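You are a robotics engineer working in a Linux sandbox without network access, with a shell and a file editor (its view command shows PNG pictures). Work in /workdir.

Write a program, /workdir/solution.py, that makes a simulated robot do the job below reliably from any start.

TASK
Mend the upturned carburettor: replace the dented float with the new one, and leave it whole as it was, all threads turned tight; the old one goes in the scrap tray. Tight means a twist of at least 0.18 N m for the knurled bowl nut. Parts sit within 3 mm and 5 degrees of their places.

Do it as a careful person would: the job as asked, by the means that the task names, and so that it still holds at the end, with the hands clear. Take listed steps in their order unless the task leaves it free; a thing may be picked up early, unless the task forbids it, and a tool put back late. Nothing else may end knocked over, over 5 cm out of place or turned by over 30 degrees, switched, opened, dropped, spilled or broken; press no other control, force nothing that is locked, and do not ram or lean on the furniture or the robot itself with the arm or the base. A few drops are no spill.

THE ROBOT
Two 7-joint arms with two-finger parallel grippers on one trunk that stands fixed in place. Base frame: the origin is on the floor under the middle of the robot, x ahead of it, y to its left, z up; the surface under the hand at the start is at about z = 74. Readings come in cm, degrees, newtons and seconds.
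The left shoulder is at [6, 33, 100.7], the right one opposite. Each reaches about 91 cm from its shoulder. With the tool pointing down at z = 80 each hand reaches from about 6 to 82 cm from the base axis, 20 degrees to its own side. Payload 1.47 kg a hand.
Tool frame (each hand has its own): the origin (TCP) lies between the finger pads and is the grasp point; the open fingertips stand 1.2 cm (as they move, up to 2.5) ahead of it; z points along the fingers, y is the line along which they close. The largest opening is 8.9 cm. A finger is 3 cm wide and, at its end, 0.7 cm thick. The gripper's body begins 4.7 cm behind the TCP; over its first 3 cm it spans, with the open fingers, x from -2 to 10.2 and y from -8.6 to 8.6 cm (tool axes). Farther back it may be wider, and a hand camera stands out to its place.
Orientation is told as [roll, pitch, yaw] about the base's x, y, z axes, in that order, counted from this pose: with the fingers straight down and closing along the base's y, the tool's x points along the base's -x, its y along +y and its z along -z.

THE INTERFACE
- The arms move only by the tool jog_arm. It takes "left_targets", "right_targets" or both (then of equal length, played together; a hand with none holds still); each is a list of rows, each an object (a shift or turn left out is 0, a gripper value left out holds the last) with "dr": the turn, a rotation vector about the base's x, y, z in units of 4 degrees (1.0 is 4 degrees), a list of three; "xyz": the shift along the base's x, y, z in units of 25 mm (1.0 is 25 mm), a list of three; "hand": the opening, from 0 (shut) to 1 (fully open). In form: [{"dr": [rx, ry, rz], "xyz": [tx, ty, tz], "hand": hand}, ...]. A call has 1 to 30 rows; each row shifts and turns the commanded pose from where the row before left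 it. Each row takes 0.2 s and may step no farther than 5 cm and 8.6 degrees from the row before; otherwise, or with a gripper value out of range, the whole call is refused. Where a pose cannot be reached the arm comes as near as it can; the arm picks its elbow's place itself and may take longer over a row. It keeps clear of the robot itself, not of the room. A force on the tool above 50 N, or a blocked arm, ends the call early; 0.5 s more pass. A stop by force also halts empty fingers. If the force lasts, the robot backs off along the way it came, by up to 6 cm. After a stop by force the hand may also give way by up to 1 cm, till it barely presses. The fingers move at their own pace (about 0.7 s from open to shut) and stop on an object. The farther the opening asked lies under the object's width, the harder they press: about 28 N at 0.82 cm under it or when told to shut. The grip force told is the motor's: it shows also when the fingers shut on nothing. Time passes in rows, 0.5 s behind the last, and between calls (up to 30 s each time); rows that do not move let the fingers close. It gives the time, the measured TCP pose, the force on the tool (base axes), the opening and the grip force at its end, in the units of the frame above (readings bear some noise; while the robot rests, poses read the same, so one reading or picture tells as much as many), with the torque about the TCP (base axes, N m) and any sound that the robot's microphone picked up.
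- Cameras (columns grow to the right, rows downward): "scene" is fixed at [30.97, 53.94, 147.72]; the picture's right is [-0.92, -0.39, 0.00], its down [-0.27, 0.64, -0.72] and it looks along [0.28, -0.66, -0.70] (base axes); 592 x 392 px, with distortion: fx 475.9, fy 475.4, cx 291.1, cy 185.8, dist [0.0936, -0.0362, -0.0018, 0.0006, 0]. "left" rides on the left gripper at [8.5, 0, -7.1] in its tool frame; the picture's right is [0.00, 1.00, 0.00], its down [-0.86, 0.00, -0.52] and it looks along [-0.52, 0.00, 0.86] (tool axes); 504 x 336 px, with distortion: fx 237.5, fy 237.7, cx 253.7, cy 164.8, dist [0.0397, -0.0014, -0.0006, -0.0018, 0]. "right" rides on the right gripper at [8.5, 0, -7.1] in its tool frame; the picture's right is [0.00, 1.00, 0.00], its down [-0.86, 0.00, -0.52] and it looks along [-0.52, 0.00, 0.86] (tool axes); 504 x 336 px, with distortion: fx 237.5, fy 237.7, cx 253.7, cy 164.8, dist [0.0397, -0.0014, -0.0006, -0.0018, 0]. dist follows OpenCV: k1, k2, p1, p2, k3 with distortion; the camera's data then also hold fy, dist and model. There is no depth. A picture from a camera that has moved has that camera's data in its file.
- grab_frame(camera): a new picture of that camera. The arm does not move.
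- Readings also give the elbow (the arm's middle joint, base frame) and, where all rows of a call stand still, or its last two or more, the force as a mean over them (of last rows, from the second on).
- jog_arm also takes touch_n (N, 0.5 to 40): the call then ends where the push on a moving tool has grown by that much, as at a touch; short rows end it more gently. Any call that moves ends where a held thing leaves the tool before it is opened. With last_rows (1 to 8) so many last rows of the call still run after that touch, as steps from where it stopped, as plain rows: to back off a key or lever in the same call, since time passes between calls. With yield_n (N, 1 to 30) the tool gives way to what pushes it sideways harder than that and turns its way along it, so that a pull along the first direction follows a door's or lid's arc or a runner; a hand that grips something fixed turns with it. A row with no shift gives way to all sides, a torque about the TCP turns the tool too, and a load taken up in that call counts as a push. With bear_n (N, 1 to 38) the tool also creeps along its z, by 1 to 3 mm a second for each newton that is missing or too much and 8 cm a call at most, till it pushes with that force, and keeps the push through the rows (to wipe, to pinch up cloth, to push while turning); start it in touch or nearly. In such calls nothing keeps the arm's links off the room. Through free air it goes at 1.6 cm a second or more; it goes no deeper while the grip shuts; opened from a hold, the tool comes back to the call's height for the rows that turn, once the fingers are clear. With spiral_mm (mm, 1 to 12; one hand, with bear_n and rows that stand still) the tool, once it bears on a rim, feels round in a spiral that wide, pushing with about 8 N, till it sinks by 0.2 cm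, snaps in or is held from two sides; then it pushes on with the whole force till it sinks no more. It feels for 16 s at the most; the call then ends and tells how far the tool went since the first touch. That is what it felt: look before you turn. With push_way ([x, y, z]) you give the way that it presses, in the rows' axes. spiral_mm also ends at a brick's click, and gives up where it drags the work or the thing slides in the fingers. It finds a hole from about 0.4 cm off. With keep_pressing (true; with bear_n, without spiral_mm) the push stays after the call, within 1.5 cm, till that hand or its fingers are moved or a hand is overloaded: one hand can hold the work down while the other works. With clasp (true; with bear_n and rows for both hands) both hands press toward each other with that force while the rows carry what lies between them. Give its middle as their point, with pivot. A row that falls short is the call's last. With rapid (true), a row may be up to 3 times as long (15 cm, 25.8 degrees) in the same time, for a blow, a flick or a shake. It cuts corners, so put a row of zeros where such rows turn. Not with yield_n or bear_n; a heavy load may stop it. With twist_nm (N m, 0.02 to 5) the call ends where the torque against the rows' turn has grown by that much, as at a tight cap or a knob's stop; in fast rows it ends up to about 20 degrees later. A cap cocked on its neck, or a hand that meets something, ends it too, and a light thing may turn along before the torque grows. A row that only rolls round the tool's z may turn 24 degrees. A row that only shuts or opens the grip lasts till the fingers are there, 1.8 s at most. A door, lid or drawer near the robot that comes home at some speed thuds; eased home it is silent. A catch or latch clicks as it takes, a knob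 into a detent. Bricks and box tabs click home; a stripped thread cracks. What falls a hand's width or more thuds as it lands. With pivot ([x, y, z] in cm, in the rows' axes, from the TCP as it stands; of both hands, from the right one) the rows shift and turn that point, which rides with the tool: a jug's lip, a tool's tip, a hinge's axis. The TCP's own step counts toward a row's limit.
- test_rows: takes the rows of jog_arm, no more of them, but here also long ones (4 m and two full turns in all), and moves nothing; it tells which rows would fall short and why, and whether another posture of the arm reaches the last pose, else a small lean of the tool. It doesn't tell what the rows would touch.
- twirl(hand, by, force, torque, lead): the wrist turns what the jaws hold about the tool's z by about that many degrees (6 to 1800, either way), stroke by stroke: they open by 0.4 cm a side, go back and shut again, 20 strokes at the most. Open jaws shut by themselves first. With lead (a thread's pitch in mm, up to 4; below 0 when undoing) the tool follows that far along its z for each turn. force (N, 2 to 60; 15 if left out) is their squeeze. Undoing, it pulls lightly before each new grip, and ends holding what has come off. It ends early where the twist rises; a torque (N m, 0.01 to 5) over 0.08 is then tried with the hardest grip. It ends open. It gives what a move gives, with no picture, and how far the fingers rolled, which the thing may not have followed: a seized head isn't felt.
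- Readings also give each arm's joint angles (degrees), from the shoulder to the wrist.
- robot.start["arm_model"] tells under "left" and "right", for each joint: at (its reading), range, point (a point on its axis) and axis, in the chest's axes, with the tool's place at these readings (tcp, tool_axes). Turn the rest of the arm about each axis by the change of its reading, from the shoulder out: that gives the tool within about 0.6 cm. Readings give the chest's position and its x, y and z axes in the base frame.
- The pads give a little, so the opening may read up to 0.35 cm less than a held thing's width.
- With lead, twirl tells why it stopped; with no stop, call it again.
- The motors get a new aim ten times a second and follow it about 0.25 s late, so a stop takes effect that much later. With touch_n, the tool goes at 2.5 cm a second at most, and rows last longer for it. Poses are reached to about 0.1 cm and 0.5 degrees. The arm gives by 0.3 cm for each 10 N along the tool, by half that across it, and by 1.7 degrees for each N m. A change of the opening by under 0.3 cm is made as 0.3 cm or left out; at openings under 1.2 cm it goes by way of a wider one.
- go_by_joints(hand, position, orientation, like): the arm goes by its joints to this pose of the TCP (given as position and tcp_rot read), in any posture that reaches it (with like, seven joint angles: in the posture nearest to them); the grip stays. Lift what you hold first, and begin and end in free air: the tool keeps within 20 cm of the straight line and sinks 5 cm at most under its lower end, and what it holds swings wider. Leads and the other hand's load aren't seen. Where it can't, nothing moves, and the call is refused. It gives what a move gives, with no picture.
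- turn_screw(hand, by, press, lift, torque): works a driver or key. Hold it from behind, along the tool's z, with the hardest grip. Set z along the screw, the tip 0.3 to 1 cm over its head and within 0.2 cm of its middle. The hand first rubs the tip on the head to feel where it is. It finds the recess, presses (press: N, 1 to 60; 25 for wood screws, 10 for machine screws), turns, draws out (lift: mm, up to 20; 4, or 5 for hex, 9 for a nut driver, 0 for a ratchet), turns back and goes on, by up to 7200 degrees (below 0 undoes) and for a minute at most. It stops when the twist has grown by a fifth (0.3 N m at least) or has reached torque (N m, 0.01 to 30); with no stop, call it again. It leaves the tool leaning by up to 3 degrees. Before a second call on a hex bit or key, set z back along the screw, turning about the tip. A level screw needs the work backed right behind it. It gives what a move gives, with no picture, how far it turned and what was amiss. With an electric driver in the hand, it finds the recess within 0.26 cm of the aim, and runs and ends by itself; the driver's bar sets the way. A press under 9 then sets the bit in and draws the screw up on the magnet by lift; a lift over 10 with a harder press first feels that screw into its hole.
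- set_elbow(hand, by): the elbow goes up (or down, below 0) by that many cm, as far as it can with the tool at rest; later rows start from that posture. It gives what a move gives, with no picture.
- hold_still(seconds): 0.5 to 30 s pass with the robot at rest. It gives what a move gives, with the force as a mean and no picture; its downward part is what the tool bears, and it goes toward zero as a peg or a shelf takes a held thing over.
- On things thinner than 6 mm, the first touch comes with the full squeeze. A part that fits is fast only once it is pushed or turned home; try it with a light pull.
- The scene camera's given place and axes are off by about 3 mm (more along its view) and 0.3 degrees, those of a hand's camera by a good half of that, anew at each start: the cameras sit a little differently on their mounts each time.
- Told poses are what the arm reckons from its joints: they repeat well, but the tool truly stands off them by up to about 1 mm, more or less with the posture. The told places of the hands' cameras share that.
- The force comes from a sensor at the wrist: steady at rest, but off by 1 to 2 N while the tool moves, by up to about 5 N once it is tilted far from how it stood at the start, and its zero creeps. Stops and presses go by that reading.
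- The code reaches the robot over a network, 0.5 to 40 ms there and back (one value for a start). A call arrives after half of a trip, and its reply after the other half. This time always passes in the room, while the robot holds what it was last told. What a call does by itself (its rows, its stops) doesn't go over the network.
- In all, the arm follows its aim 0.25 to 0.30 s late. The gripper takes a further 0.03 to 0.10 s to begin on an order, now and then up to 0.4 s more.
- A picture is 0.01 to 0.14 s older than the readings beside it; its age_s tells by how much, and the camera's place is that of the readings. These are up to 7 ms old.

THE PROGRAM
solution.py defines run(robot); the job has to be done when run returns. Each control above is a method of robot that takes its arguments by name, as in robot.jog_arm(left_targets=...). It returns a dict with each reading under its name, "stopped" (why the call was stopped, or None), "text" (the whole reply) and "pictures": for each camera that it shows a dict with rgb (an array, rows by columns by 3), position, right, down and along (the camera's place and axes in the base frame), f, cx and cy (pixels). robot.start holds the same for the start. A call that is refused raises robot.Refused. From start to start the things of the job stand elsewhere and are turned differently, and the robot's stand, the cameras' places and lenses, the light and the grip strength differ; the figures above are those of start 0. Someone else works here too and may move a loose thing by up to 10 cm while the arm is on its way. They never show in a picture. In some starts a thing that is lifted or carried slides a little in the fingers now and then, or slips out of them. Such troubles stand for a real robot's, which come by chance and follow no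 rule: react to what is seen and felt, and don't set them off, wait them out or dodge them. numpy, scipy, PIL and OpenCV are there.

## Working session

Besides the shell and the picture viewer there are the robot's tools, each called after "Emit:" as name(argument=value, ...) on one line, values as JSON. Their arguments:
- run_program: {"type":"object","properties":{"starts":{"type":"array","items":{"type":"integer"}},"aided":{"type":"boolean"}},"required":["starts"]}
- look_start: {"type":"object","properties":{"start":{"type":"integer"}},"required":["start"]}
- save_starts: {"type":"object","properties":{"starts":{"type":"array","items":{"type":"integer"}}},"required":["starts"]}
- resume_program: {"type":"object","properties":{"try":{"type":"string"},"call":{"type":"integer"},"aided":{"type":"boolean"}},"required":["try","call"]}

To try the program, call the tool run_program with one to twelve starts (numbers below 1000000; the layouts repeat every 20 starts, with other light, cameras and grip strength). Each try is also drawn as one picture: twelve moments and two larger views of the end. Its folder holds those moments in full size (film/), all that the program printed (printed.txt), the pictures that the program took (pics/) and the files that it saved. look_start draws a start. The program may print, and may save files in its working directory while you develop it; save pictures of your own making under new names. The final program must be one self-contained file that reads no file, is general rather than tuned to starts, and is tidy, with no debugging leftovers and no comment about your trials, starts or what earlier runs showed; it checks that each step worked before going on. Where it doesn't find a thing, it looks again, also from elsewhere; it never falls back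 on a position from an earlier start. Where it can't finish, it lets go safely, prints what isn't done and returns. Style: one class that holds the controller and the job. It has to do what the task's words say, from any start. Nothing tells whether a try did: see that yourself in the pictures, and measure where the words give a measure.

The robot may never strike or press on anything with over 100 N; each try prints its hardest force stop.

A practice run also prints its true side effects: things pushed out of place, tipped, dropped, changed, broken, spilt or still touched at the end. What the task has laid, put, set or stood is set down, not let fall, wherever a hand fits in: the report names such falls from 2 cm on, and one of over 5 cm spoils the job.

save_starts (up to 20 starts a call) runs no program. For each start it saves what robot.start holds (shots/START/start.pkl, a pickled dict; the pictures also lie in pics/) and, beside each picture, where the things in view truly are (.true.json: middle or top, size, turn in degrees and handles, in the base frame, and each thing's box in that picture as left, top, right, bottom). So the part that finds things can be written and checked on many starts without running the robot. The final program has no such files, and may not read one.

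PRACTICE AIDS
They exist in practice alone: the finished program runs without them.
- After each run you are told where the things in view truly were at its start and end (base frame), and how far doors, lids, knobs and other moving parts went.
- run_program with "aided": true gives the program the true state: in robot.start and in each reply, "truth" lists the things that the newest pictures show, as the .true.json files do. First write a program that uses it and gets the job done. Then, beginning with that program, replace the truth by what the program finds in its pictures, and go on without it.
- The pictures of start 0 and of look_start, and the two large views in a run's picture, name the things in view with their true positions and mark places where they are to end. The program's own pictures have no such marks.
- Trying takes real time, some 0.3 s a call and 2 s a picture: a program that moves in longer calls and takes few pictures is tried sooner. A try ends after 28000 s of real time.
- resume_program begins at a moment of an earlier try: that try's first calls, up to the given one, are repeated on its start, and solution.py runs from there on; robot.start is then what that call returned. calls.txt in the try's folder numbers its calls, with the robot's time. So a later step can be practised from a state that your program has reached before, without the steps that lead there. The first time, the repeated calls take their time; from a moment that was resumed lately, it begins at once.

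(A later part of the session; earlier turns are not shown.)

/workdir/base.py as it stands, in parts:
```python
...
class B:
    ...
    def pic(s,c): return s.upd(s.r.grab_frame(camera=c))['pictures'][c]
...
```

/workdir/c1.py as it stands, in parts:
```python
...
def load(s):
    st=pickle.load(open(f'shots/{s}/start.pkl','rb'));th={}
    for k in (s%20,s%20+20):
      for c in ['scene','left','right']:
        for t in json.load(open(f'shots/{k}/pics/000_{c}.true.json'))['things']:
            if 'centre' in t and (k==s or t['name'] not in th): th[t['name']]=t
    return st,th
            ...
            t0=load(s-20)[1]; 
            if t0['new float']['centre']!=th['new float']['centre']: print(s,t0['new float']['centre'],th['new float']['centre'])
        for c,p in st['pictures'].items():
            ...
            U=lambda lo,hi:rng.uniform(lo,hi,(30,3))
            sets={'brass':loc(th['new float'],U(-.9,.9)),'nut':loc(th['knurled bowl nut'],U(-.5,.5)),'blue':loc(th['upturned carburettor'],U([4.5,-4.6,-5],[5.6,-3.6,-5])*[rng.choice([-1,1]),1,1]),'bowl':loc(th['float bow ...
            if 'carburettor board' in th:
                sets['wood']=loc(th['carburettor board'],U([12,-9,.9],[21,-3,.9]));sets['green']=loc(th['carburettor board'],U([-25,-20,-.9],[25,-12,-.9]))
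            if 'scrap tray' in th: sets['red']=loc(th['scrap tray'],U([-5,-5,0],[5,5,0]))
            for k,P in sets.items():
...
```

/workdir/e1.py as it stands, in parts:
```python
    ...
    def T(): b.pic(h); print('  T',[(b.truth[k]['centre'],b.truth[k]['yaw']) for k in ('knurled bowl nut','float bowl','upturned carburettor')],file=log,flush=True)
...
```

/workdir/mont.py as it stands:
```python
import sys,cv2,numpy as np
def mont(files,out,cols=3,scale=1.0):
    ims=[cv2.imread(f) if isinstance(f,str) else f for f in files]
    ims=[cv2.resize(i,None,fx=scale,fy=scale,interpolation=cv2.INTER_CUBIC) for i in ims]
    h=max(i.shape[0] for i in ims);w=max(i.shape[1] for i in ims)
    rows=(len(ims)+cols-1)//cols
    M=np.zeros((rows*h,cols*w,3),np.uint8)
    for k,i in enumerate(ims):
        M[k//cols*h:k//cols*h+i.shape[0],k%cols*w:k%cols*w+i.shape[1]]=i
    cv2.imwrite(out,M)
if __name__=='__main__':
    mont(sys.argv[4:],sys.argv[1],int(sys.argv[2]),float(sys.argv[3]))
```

View /workdir/v/a.png

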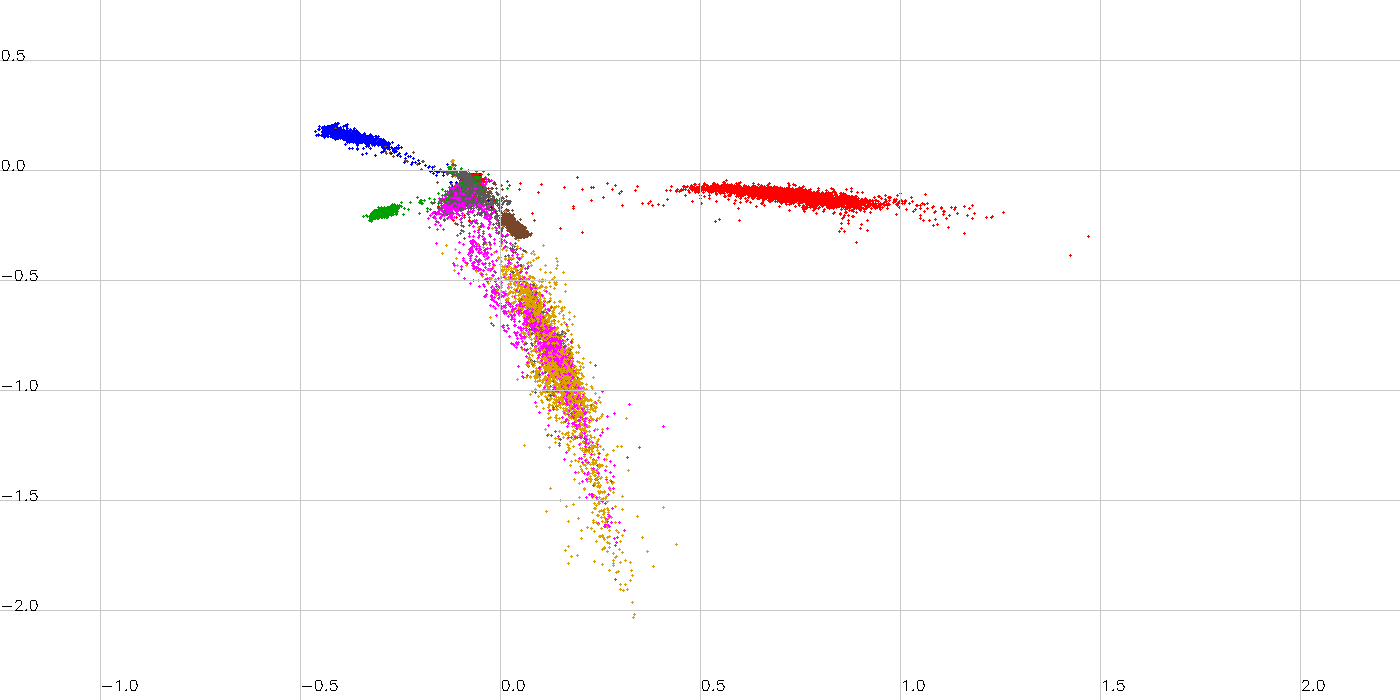

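```bash
mkdir -p /workdir/src; cd /workdir; cat > src/a_head.py <<'E'
"""Replace the dented float of an upturned carburettor.

Things are found by fitting the outlines of their known shapes to the pictures.
Lengths are in cm and angles in degrees; places are in the base frame unless named otherwise.
"""
from itertools import product
from types import SimpleNamespace

import cv2
import numpy as np
from scipy import ndimage
from scipy.spatial.transform import Rotation

E
cat > src/b_vision.py <<'E'
# ---------------------------------------------------------------- the robot

UP = np.array([0.0, 0.0, 1.0])
SIDE = {"left": 1.0, "right": -1.0}
TOOL_DOWN = np.diag([-1.0, 1.0, -1.0])
FULL_OPENING = 8.9
CAMERA_PLACE = np.array([8.5, 0.0, -7.05])
CAMERA_AXES = np.array([[0.0, 1.0, 0.0], [-0.8572, 0.0, -0.5150], [-0.5150, 0.0, 0.8572]])
# Straight stretches of a fully open finger's outline as its own camera sees it (tool frame).
FINGER_EDGES = np.array([
    [[0.745, 4.411, 1.057], [-0.744, 4.394, 1.036]],
    [[-1.329, 4.401, 0.174], [-1.344, 4.405, -1.920]],
    [[1.359, 5.330, 0.022], [1.369, 5.324, 0.855]],
    [[1.356, 5.422, -2.401], [1.353, 5.419, -0.971]],
    [[1.384, 5.177, 1.283], [1.384, 4.859, 1.280]],
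])

# ---------------------------------------------------------------- the things

TABLE_TOP = 74.0
BOARD_TOP = TABLE_TOP + 1.8
DARK, GREEN, WOOD, BLUE, RED, BRASS, BROWN, GREY = range(8)
FLOOR = (GREEN, WOOD)


def turned(radius, height, lower_fillet, upper_fillet):
    """Surface points of a cylinder with rounded edges, about its middle."""
    bend = np.radians([0, 22.5, 45, 67.5, 90])
    around = np.radians(np.arange(0, 360, 10))
    return np.array([
        [ring * np.cos(angle), ring * np.sin(angle), level]
        for fillet, end in ((lower_fillet, -1), (upper_fillet, 1))
        for ring, level in zip(radius - fillet * (1 - np.cos(bend)),
                               end * (height / 2 - fillet * (1 - np.sin(bend))))
        for angle in around])


def slab(length, width, height, corner):
    """Edge points of a box with rounded upright corners, about its middle."""
    return np.array([
        [x * (length / 2 - corner * (1 - np.cos(bend))),
         y * (width / 2 - corner * (1 - np.sin(bend))), z * height / 2]
        for x, y, z in product((-1, 1), repeat=3) for bend in np.radians([0, 45, 90])])


def round_part(colour, diameter, height, lower_fillet, upper_fillet, seat):
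    """A part that belongs on the post, with its underside `seat` above the board."""
    return SimpleNamespace(
        colour=colour, surround=[c for c in range(1, 8) if c != colour],
        size=np.array([diameter, diameter, height]), seat=BOARD_TOP + seat + height / 2,
        cloud=turned(diameter / 2, height, lower_fillet, upper_fillet))


def fixture(colour, surround, size, corner, foot):
    """A flat box that stands at the height `foot`."""
    return SimpleNamespace(colour=colour, surround=surround, size=np.array(size),
                           seat=foot + size[2] / 2, cloud=slab(*size, corner))


NUT, BOWL, OLD_FLOAT, NEW_FLOAT = "nut", "bowl", "dented float", "new float"
BOARD, STAND, TRAY = "board", "carburettor", "scrap tray"
SHAPES = {
    NUT: round_part(BRASS, 2.6, 1.4, 0.15, 0.15, 11.8),
    BOWL: round_part(GREY, 5.4, 3.6, 0.05, 0.6, 8.2),
    OLD_FLOAT: round_part(BROWN, 4.2, 2.2, 0.5, 0.5, 8.6),
    NEW_FLOAT: round_part(BRASS, 4.2, 2.2, 0.5, 0.5, 8.6),
    BOARD: fixture(WOOD, [GREEN], (48.0, 20.0, 1.8), 0.1, TABLE_TOP),
    STAND: fixture(BLUE, FLOOR, (12.5, 10.5, 1.5), 0.2, BOARD_TOP),
    TRAY: fixture(RED, FLOOR, (11.5, 11.5, 2.6), 1.2, BOARD_TOP),
}

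# Freedoms of a fit, each a shift followed by a turn.
ANY_WAY = np.eye(6)
SHIFT = ANY_WAY[:3]
SLIDE = ANY_WAY[:2]
SLIDE_AND_SPIN = ANY_WAY[[0, 1, 5]]
RISE = ANY_WAY[2:3]

# ---------------------------------------------------------------- geometry


def unit(vectors):
    return vectors / np.maximum(np.linalg.norm(vectors, axis=-1, keepdims=True), 1e-9)


def apart(a, b):
    """Distance between two places as seen from above."""
    return np.linalg.norm(np.asarray(a)[..., :2] - np.asarray(b)[..., :2], axis=-1)


def at_height(place, height):
    return np.array([place[0], place[1], height], float)


def turn(vector):
    return Rotation.from_rotvec(vector, degrees=True).as_matrix()


def turn_vector(matrix):
    return Rotation.from_matrix(matrix).as_rotvec(degrees=True)


def lean_of(axis):
    """The turn about a level axis that takes straight up to `axis`."""
    hinge = np.cross(UP, axis) + [1e-7, 0.0, 0.0]
    return unit(hinge) * np.degrees(np.arctan2(np.linalg.norm(hinge), axis[2]))


def pose_of(place, axes=np.eye(3)):
    return SimpleNamespace(place=np.array(place, float), axes=axes)


def from_frame(pose, points):
    return np.asarray(points) @ pose.axes.T + pose.place


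def into_frame(pose, points):
    return (np.asarray(points) - pose.place) @ pose.axes


def tilt_of(pose):
    return np.linalg.norm(lean_of(pose.axes[:, 2]))


def fingertip(opening):
    """How far the fingertips stand ahead of the TCP at this opening."""
    return np.sqrt(5.7 ** 2 - (opening / 2 - 0.83) ** 2) - 3.1


# ---------------------------------------------------------------- pictures


def project(view, points):
    seen = (np.asarray(points) - view.origin) @ view.axes.T
    return seen[..., :2] / np.maximum(seen[..., 2:], 0.5) * view.focal + view.middle


def onto_level(view, pixels, height):
    """Where the rays through these pixels meet a level plane."""
    flat = (pixels - view.middle) / view.focal
    rays = np.column_stack([flat, np.ones(len(flat))]) @ view.axes
    return view.origin + rays * (height - view.origin[2]) / np.minimum(rays[:, 2:], -0.05)


def sample(image, pixels, order=1):
    return ndimage.map_coordinates(image, [pixels[..., 1], pixels[..., 0]], order=order)


def log_colours(rgb):
    """Redness, blueness and brightness of each pixel, on log scales."""
    logs = np.log(cv2.GaussianBlur(rgb, (0, 0), 0.8) + 4.0)
    return np.dstack([logs[..., 0] - logs[..., 1], logs[..., 2] - logs[..., 1], logs.max(2)])


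def table_colour(rgb):
    """The table's log colour: the greenest of the picture's widespread colours."""
    pixels = log_colours(rgb).reshape(-1, 3)
    pixels = pixels[(pixels[:, 2] > np.log(55)) & (pixels[:, 2] < np.log(235))]
    bins = np.arange(-0.7, 0.21, 0.02)
    counts = np.histogram2d(pixels[:, 0], pixels[:, 1], [bins, bins])[0]
    counts = ndimage.gaussian_filter(counts, 1.2)
    peaks = np.argwhere((counts == ndimage.maximum_filter(counts, 5)) & (counts > 0.2 * counts.max()))
    peak = bins[min(peaks, key=lambda cell: 2 * cell[0] + cell[1])] + 0.01
    return np.median(pixels[apart(pixels, peak) < 0.06], axis=0)


def label_colours(rgb, table):
    """Name each pixel's colour, judged against the table's so that a cast does no harm."""
    red, blue, light = np.moveaxis(log_colours(rgb) - table, 2, 0)
    return np.select([
        (red > 0.55) & (blue > -0.12 - 0.25 * (red - 0.55)),
        (red > 0.42 - 0.25 * blue) & (blue < -0.05),
        (blue < -0.27) & (red > 0.1),
        light < -0.95,
        (blue > 0.2) & (red < blue - 0.2),
        (red < 0.115) & (blue < 0.2),
        (red > 0.25) & (blue < 0.6 * (red - 0.27)),
    ], [RED, BROWN, BRASS, DARK, BLUE, GREEN, WOOD], GREY).astype(np.uint8)


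def mask_fingers(view, tool, opening):
    """Mark what the fingers and their links cover in their own camera's picture as unseen."""
    covered = np.zeros_like(view.labels)
    tip, half = fingertip(opening), opening / 2
    pad = list(product((-1.4, 1.4), (half - 0.05, half + 0.95), (tip, tip - 5.0)))
    link = list(product((-1.4, 1.8), (half + 0.3, half + 1.7), (tip - 3.9, tip - 5.0)))
    link += list(product((-1.4, 1.8), (half + 0.3, half / 2 + 4.0), (tip - 6.5,)))
    for corners, side in product((pad, link), (-1, 1)):
        pixels = project(view, from_frame(tool, np.array(corners) * [1, side, 1]))
        cv2.fillConvexPoly(covered, cv2.convexHull(pixels.round().astype(np.int32)), 1)
    view.labels[ndimage.binary_dilation(covered, iterations=2)] = DARK


def robust_step(slopes, gaps, tolerance):
    """The change that best closes the gaps, heeding those beyond the tolerance ever less."""
    step = np.zeros(slopes.shape[1])
    for width in (3 * tolerance, 2 * tolerance, tolerance, tolerance):
        weights = 1 / (1 + ((gaps - slopes @ step) / width) ** 2) ** 2
        weighted = slopes.T * weights
        step = np.linalg.solve(weighted @ slopes + np.eye(len(step)), weighted @ gaps)
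    return step


def mount_error(view):
    """How far a hand camera sits off its told place, from the outline of its open fingers.

    Returns the offset in the tool frame and the share of the outline that agrees with it.
    """
    along = np.linspace(0, 1, 10)[:, None]
    edges = [(a, b, side) for side in (1, -1) for a, b in FINGER_EDGES * [1, side, 1]]
    points = np.vstack([a + (b - a) * along for a, b, _ in edges])
    ahead = points + np.repeat([(b - a) * side * 0.01 for a, b, side in edges], len(along), axis=0)
    camera = SimpleNamespace(origin=CAMERA_PLACE, axes=CAMERA_AXES, focal=view.focal, middle=view.middle)
    for reach in (14, 8, 4, 4):
        pixels = project(camera, points)
        normals = unit(project(camera, ahead) - pixels) @ [[0, 1], [-1, 0]]
        offsets = np.arange(-reach, reach + 0.1, 0.25)
        profiles = sample(view.rgb.max(2), pixels[:, None] + normals[:, None] * offsets[:, None])
        rise = ndimage.gaussian_filter1d(profiles, 4, axis=1, order=1, mode="nearest")
        if reach > 4:
            rise /= profiles + 10
        gaps = offsets[rise.argmax(1)]
        slopes = [((project(camera, points - 0.01 * way) - pixels) * normals).sum(1) / 0.01
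                  for way in np.eye(3)]
        slopes = np.column_stack(slopes + [np.full(len(gaps), 0.3)])
        step = robust_step(slopes, gaps, reach / 5)
        camera.origin = camera.origin + step[:3]
    return camera.origin - CAMERA_PLACE, np.mean(abs(gaps - slopes @ step) < 0.6)


def outline(view, shape, pose, count=72):
    """Points (in the shape's frame) spread round its outline in a view, with outward normals."""
    pixels = project(view, from_frame(pose, shape.cloud))
    first = cv2.convexHull(pixels.astype(np.float32), returnPoints=False)[:, 0]
    second = np.roll(first, -1)
    edges = pixels[second] - pixels[first]
    lengths = np.linalg.norm(edges, axis=1) + 1e-9
    ends = np.cumsum(lengths)
    marks = (np.arange(count) + 0.5) / count * ends[-1]
    edge = np.searchsorted(ends, marks)
    back = ((ends[edge] - marks) / lengths[edge])[:, None]
    points = shape.cloud[first[edge]] * back + shape.cloud[second[edge]] * (1 - back)
    return points, unit(edges[edge]) @ [[0, -1], [1, 0]]


def edge_gaps(view, shape, pixels, normals, reach):
    """How far out along each normal the shape's colour ends, or NaN where it does not."""
    offsets = np.arange(-reach - 4, reach + 4.1, 0.5)
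    lines = pixels[:, None] + normals[:, None] * offsets[:, None]
    labels = sample(view.labels, lines, order=0)
    inside = ndimage.uniform_filter1d((labels == shape.colour) * 1.0, 5, axis=1)[:, 4:-12]
    outside = ndimage.uniform_filter1d(np.isin(labels, shape.surround) * 1.0, 5, axis=1)[:, 14:-2]
    change = np.linalg.norm([
        ndimage.gaussian_filter1d(sample(view.rgb[..., c], lines), 1.4, axis=1, order=1)
        for c in range(3)], axis=0)
    gate = inside * outside
    merit = np.minimum(gate, 0.6) * change[:, 8:-8] / (1 + (offsets[8:-8] / reach) ** 2)
    rows, best = np.arange(len(pixels)), merit.argmax(1)
    before, peak, after = (change[rows, best + k] for k in (7, 8, 9))
    fine = np.clip(0.25 * (after - before) / np.maximum(2 * peak - before - after, 1e-3), -0.5, 0.5)
    return np.where(gate[rows, best] > 0.3, offsets[best + 8] + fine, np.nan)


def fit_outline(views, shape, start, freedoms, reach):
    """Move a pose within its freedoms till the shape's outline lies on its edges in all views.

    `reach` is how far off (cm) the start may be. The result carries `match`, the share of the
    visible outline that lies on an edge, and `support`, how many whole outlines that makes.
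    """
    pose = pose_of(start.place, start.axes)
    pose.match = pose.support = 0.0
    freedoms = freedoms / np.repeat([1.0, shape.size[0] / 2], 3)
    for narrowing in (1.0, 1.0, 0.6, 0.4, 0.25, 0.15, 0.0, 0.0):
        slopes, gaps, spans, visible = [], [], [], 0
        for view in views:
            points, normals = outline(view, shape, pose)
            points = from_frame(pose, points)
            pixels = project(view, points)
            scale = view.focal[0] / np.linalg.norm(pose.place - view.origin)
            spans.append(int(np.clip(reach * narrowing * scale, 3, 40)))
            gap = edge_gaps(view, shape, pixels, normals, spans[-1])
            found = np.isfinite(gap)
            visible += np.sum(found | (sample(view.labels, pixels + 3 * normals, order=0) != DARK))
            motions = freedoms[:, None, :3] + np.cross(freedoms[:, None, 3:], points - pose.place)
            slope = ((project(view, points + 0.01 * motions) - pixels) * normals).sum(2).T / 0.01
            slopes.append(slope[found])
            gaps.append(gap[found])
        slopes, gaps = np.vstack(slopes), np.concatenate(gaps)
        if len(gaps) < 8:
            return pose
        step = robust_step(slopes, gaps, np.mean(spans) / 3)
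        motion = step @ freedoms
        pose.place = pose.place + motion[:3]
        pose.axes = turn(np.degrees(motion[3:])) @ pose.axes
    hits = np.sum(np.exp(-((gaps - slopes @ step) / 1.2) ** 2))
    pose.match, pose.support = hits / max(visible, 24), hits / 72
    return pose


def patches(view, shape, height):
    """Poses, at this height, of the patches in a view whose colour and size suit the shape."""
    mask = ndimage.binary_opening(ndimage.binary_closing(view.labels == shape.colour, iterations=2))
    found = []
    for contour in cv2.findContours(mask.astype(np.uint8), cv2.RETR_EXTERNAL, cv2.CHAIN_APPROX_NONE)[0]:
        if len(contour) < 16:
            continue
        rim = onto_level(view, contour[:, 0], height)[:, :2]
        middle, sides, angle = cv2.minAreaRect(rim.astype(np.float32))
        in_range = 15 < middle[0] < 100 and abs(middle[1]) < 75
        if in_range and min(sides) > 0.3 * shape.size[1] and 0.5 < max(sides) / shape.size[0] < 2.2:
            angle += 90 * (sides[1] > sides[0])
            found.append(pose_of(at_height(middle, height), turn(angle * UP)))
    return found


def find_fixture(views, shape):
    """The best fit of a flat box in these views, or None."""
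    fits = [fit_outline(views, shape, pose_of(seed.place, turn(spin * UP) @ seed.axes), SLIDE_AND_SPIN, 4.0)
            for view in views for seed in patches(view, shape, shape.seat) for spin in (0, 90)]
    best = max(fits, key=lambda fit: fit.support, default=None)
    return best if best and best.support > 0.5 and best.match > 0.25 else None


E
cat > off.py <<'E'
import pickle,json,time
exec(open('src/a_head.py').read()+open('src/b_vision.py').read())
from c1 import load
def mkview(pic,tool=None,opening=8.9,table=None,mount=None):
    focal=np.array([pic['f'],pic['fy']]);middle=np.array([pic['cx'],pic['cy']])
    K=np.array([[focal[0],0,middle[0]],[0,focal[1],middle[1]],[0,0,1]])
    v=SimpleNamespace(rgb=cv2.undistort(pic['rgb'].astype(np.float32),K,np.array(pic['dist'],float)),focal=focal,middle=middle,origin=np.array(pic['position'],float),axes=np.array([pic['right'],pic['down'],pic['along']],float))
    v.table=table_colour(v.rgb) if table is None else table
    v.labels=label_colours(v.rgb,v.table)
    if tool is not None:
        v.tool=t=pose_of(tool,v.axes.T@CAMERA_AXES)
        v.mount,v.q=mount_error(v) if mount is None else (mount,1)
        v.origin=from_frame(t,CAMERA_PLACE+v.mount)
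        mask_fingers(v,t,opening)
    return v
def startviews(s):
    st,th=load(s)
    return [mkview(p,st.get(c+'_position')) for c,p in sorted(st['pictures'].items())],th
PAL=np.array([(0,0,0),(0,140,0),(120,170,210),(255,0,0),(0,0,255),(0,220,255),(20,60,110),(200,200,200)],np.uint8)
def draw(v,items=(),lab=False,z=1,box=None):
    im=PAL[v.labels] if lab else v.rgb[...,::-1].clip(0,255).astype(np.uint8).copy()
    im=cv2.resize(im,None,fx=z,fy=z,interpolation=cv2.INTER_CUBIC if not lab else 0)
    for sh,p in items:
        if p is None: continue
        for u in project(v,from_frame(p,outline(v,sh,p)[0])): cv2.circle(im,tuple(int(x) for x in np.clip(((u+.5)*z-.5).round(),-9999,9999)),1 if z>2 else 0,(255,0,255),-1)
    if box:
        u=(project(v,items[0][1].place)*z).astype(int);b=box*z;im=cv2.copyMakeBorder(im,b,b,b,b,0);u=np.clip(u,0,[im.shape[1]-2*b,im.shape[0]-2*b]);im=im[u[1]:u[1]+2*b,u[0]:u[0]+2*b]
    return im
from mont import mont
np.set_printoptions(precision=2,suppress=True,linewidth=200)
def yaw(p): return np.degrees(np.arctan2(p.axes[1,0],p.axes[0,0]))
E
cat > t1.py <<'E'
from off import *
ims=[]
for s in range(40):
    t=time.time();V,th=startviews(s);o=[s,round(V[0].q,2),round(V[1].q,2)];it=[]
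    for n,k,m in((BOARD,'carburettor board',180),(STAND,'upturned carburettor',180),(TRAY,'scrap tray',90)):
        p=find_fixture(V,SHAPES[n]);it.append((SHAPES[n],p))
        o+=['|',None] if p is None or k not in th else ['|',(p.place-th[k]['centre'])[:2],round((yaw(p)-th[k]['yaw']+m/2)%m-m/2,1),round(p.match,2),round(p.support,2)]
    print(*o,round(time.time()-t,1))
    if s in(0,14): ims+=[draw(v,it) for v in V]+[draw(v,it,True) for v in V]
mont(ims,'v/a.png',3,.9)
E
python3 t1.py
```

```text
0 0.91 0.99 | [-0.2   0.08] 0.5 0.58 1.63 | [-0.07 -0.09] -0.1 0.64 1.86 | [-0.27  0.01] -0.2 0.43 1.23 1.5
1 0.97 0.94 | [-0.   -0.11] -0.1 0.54 1.52 | [ 0.29 -0.1 ] -0.4 0.51 1.4 | [0.45 0.19] 0.8 0.36 1.09 1.8
2 0.99 0.96 | [-0.12 -0.15] 0.3 0.61 1.69 | [ 0.11 -0.04] -0.0 0.54 1.56 | [-0.33  0.01] 0.2 0.42 1.19 1.7
3 0.92 1.0 | [-0.13 -0.01] 0.2 0.68 1.94 | [ 0.1  -0.15] 0.6 0.73 1.97 | [-0.29 -0.17] 0.5 0.44 1.32 1.2
4 0.91 0.96 | [0.19 0.02] -0.3 0.52 1.43 | [ 0.11 -0.04] 0.3 0.57 1.72 | [0.03 0.12] -0.6 0.4 1.19 1.1
5 0.82 0.95 | [-0.22  0.07] -0.2 0.45 1.21 | [-0.09 -0.02] -0.2 0.52 1.57 | [-0.51  0.11] -0.2 0.47 1.17 1.6
6 1.0 0.98 | [ 0.09 -0.19] 0.4 0.49 1.42 | [ 0.05 -0.02] -0.2 0.52 1.56 | [-0.11 -0.01] -0.1 0.4 1.19 1.3
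7 0.94 0.85 | [ 0.34 -0.04] 0.0 0.45 1.31 | [ 0.08 -0.15] 0.6 0.49 1.41 | [ 0.65 -0.  ] -0.2 0.42 1.26 1.0
8 0.98 0.93 | [-0.05 -0.01] 0.4 0.53 1.52 | [0.14 0.02] 0.3 0.53 1.43 | [-0.19  0.16] -0.7 0.42 1.26 1.2
9 0.96 0.98 | [0.12 0.01] 0.6 0.42 1.19 | [0.31 0.16] 0.7 0.31 0.86 | [0.95 0.13] 1.1 0.42 1.19 1.4
10 0.95 1.0 | [ 0.2  -0.09] -0.5 0.42 1.2 | [ 0.38 -0.13] -1.7 0.4 1.12 | [ 0.34 -0.08] -1.0 0.4 1.18 1.3
11 0.97 0.99 | [0.38 0.04] 0.2 0.5 1.31 | [0.03 0.03] -0.4 0.56 1.69 | [0.01 0.08] -0.1 0.49 1.48 1.8
12 1.0 0.99 | [-0.08 -0.03] 0.1 0.62 1.79 | [ 0.09 -0.09] -0.4 0.63 1.9 | [-0.21 -0.13] -0.4 0.55 1.65 1.4
13 1.0 1.0 | [0.34 0.06] 0.4 0.51 1.45 | [ 0.11 -0.08] 0.3 0.48 1.43 | [0.11 0.1 ] 0.0 0.38 1.04 1.5
14 1.0 0.97 | [-0.16 -0.19] 0.1 0.56 1.54 | [0.01 0.32] 0.3 0.46 1.18 | [-0.05  0.06] -0.0 0.35 0.99 1.5
15 1.0 0.96 | [ 0.28 -0.02] -0.4 0.63 1.75 | [0.13 0.08] -0.1 0.61 1.76 | [ 0.13 -0.03] -0.8 0.41 1.17 1.4
16 0.97 0.96 | [ 0.01 -0.05] 0.6 0.45 1.27 | [ 0.22 -0.16] 0.5 0.62 1.79 | [-0.13 -0.08] 0.3 0.44 1.27 1.5
17 0.96 0.93 | [0.73 0.2 ] -0.5 0.53 1.51 | [0.34 0.28] -1.0 0.43 1.25 | [0.71 0.33] -0.7 0.41 1.24 1.4
18 0.97 0.99 | [0.26 0.12] 1.0 0.38 1.12 | [ 0.1  -0.11] 0.2 0.42 1.26 | [-0.04  0.08] -0.4 0.45 1.36 1.2
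19 0.92 0.96 | [0.08 0.06] 0.4 0.44 1.27 | [0.16 0.19] 0.2 0.54 1.42 | [-0.15  0.05] 0.7 0.49 1.47 1.7
20 0.94 0.98 | [0.39 0.08] 0.6 0.63 1.79 | [ 0.12 -0.12] -0.2 0.51 1.51 | [0.23 0.12] 0.9 0.45 1.26 1.4
21 0.95 0.95 | [ 0.92 -0.07] 0.3 0.35 0.98 | [ 0.24 -0.08] -0.7 0.41 1.15 | [0.73 0.04] 1.1 0.37 1.11 1.8
22 0.7 1.0 | [-0.13 -0.14] 0.0 0.58 1.66 | [ 0.04 -0.2 ] -0.3 0.55 1.64 | [-0.23 -0.19] -0.0 0.44 1.27 1.5
23 0.99 1.0 | [-0.25  0.01] 0.2 0.69 1.96 | [ 0.04 -0.09] 0.8 0.61 1.76 | [-0.28  0.1 ] 0.7 0.48 1.41 1.4
24 0.85 0.97 | [ 0.27 -0.06] -0.5 0.46 1.27 | [0.09 0.07] 0.0 0.55 1.64 | [-0.25  0.04] -0.2 0.49 1.36 1.4
25 0.92 0.98 | [ 0.03 -0.19] -0.3 0.51 1.52 | [ 0.04 -0.18] -0.1 0.56 1.69 | [-0.11 -0.22] -0.2 0.48 1.45 1.7
26 0.99 0.97 | [ 0.13 -0.24] 0.1 0.45 1.32 | [-0.14 -0.18] -0.3 0.49 1.48 | [-0.25 -0.04] -0.3 0.34 1.03 1.3
27 0.98 0.97 | [ 0.26 -0.04] -0.5 0.41 1.14 | [-0.07 -0.05] 0.4 0.55 1.51 | [-0.13  0.12] -0.1 0.34 1.03 1.7
28 0.95 0.97 | [-0.03 -0.26] 0.2 0.62 1.76 | [ 0.25 -0.3 ] 0.5 0.64 1.82 | [-0.29 -0.3 ] 0.6 0.52 1.5 2.2
29 1.0 1.0 | [ 0.44 -0.2 ] -1.1 0.31 0.89 | [ 0.22 -0.06] 0.2 0.39 1.09 | [ 0.85 -0.16] 0.5 0.34 0.91 1.5
30 0.95 1.0 | [ 0.03 -0.2 ] -0.6 0.4 1.17 | [ 0.2  -0.26] -0.7 0.53 1.59 | [-0.23 -0.38] -0.1 0.49 1.44 1.8
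31 0.97 1.0 | [0.03 0.16] 0.5 0.5 1.37 | [-0.08  0.23] 0.3 0.5 1.49 | [-0.24  0.13] 1.3 0.5 1.5 1.3
32 0.98 0.85 | [ 0.04 -0.1 ] 0.0 0.55 1.6 | [-0.01 -0.15] -0.4 0.51 1.52 | [-0.27  0.03] -0.4 0.39 1.12 1.2
33 0.92 0.98 | [-0.07  0.08] 0.3 0.6 1.63 | [0.15 0.06] 0.8 0.58 1.73 | [-0.29  0.12] 0.7 0.54 1.45 1.5
34 1.0 0.98 | [0.15 0.12] 0.4 0.57 1.58 | [0.2  0.17] 0.5 0.69 1.91 | [0.03 0.17] 0.5 0.49 1.47 1.2
35 1.0 1.0 | [-0.22 -0.  ] -0.1 0.44 1.27 | [ 0.08 -0.  ] 0.1 0.45 1.34 | [-0.34  0.12] 0.7 0.39 1.18 1.4
36 0.97 0.95 | [0.18 0.  ] 0.5 0.61 1.77 | [ 0.11 -0.11] 0.2 0.63 1.8 | [0.12 0.03] 0.8 0.52 1.55 1.3
37 0.98 1.0 | [-0.05 -0.11] -0.1 0.5 1.32 | [-0.02 -0.13] -0.5 0.54 1.56 | [-0.18 -0.04] -0.5 0.5 1.25 1.2
38 0.95 0.95 | [ 0.56 -0.11] 0.1 0.51 1.44 | [ 0.29 -0.01] 0.4 0.37 1.1 | [ 0.58 -0.04] -0.9 0.4 1.12 1.5
39 0.99 0.99 | [ 0.42 -0.21] 0.4 0.51 1.47 | [ 0.09 -0.16] 0.3 0.5 1.47 | [-0.01  0.01] 0.5 0.45 1.34 1.3
```

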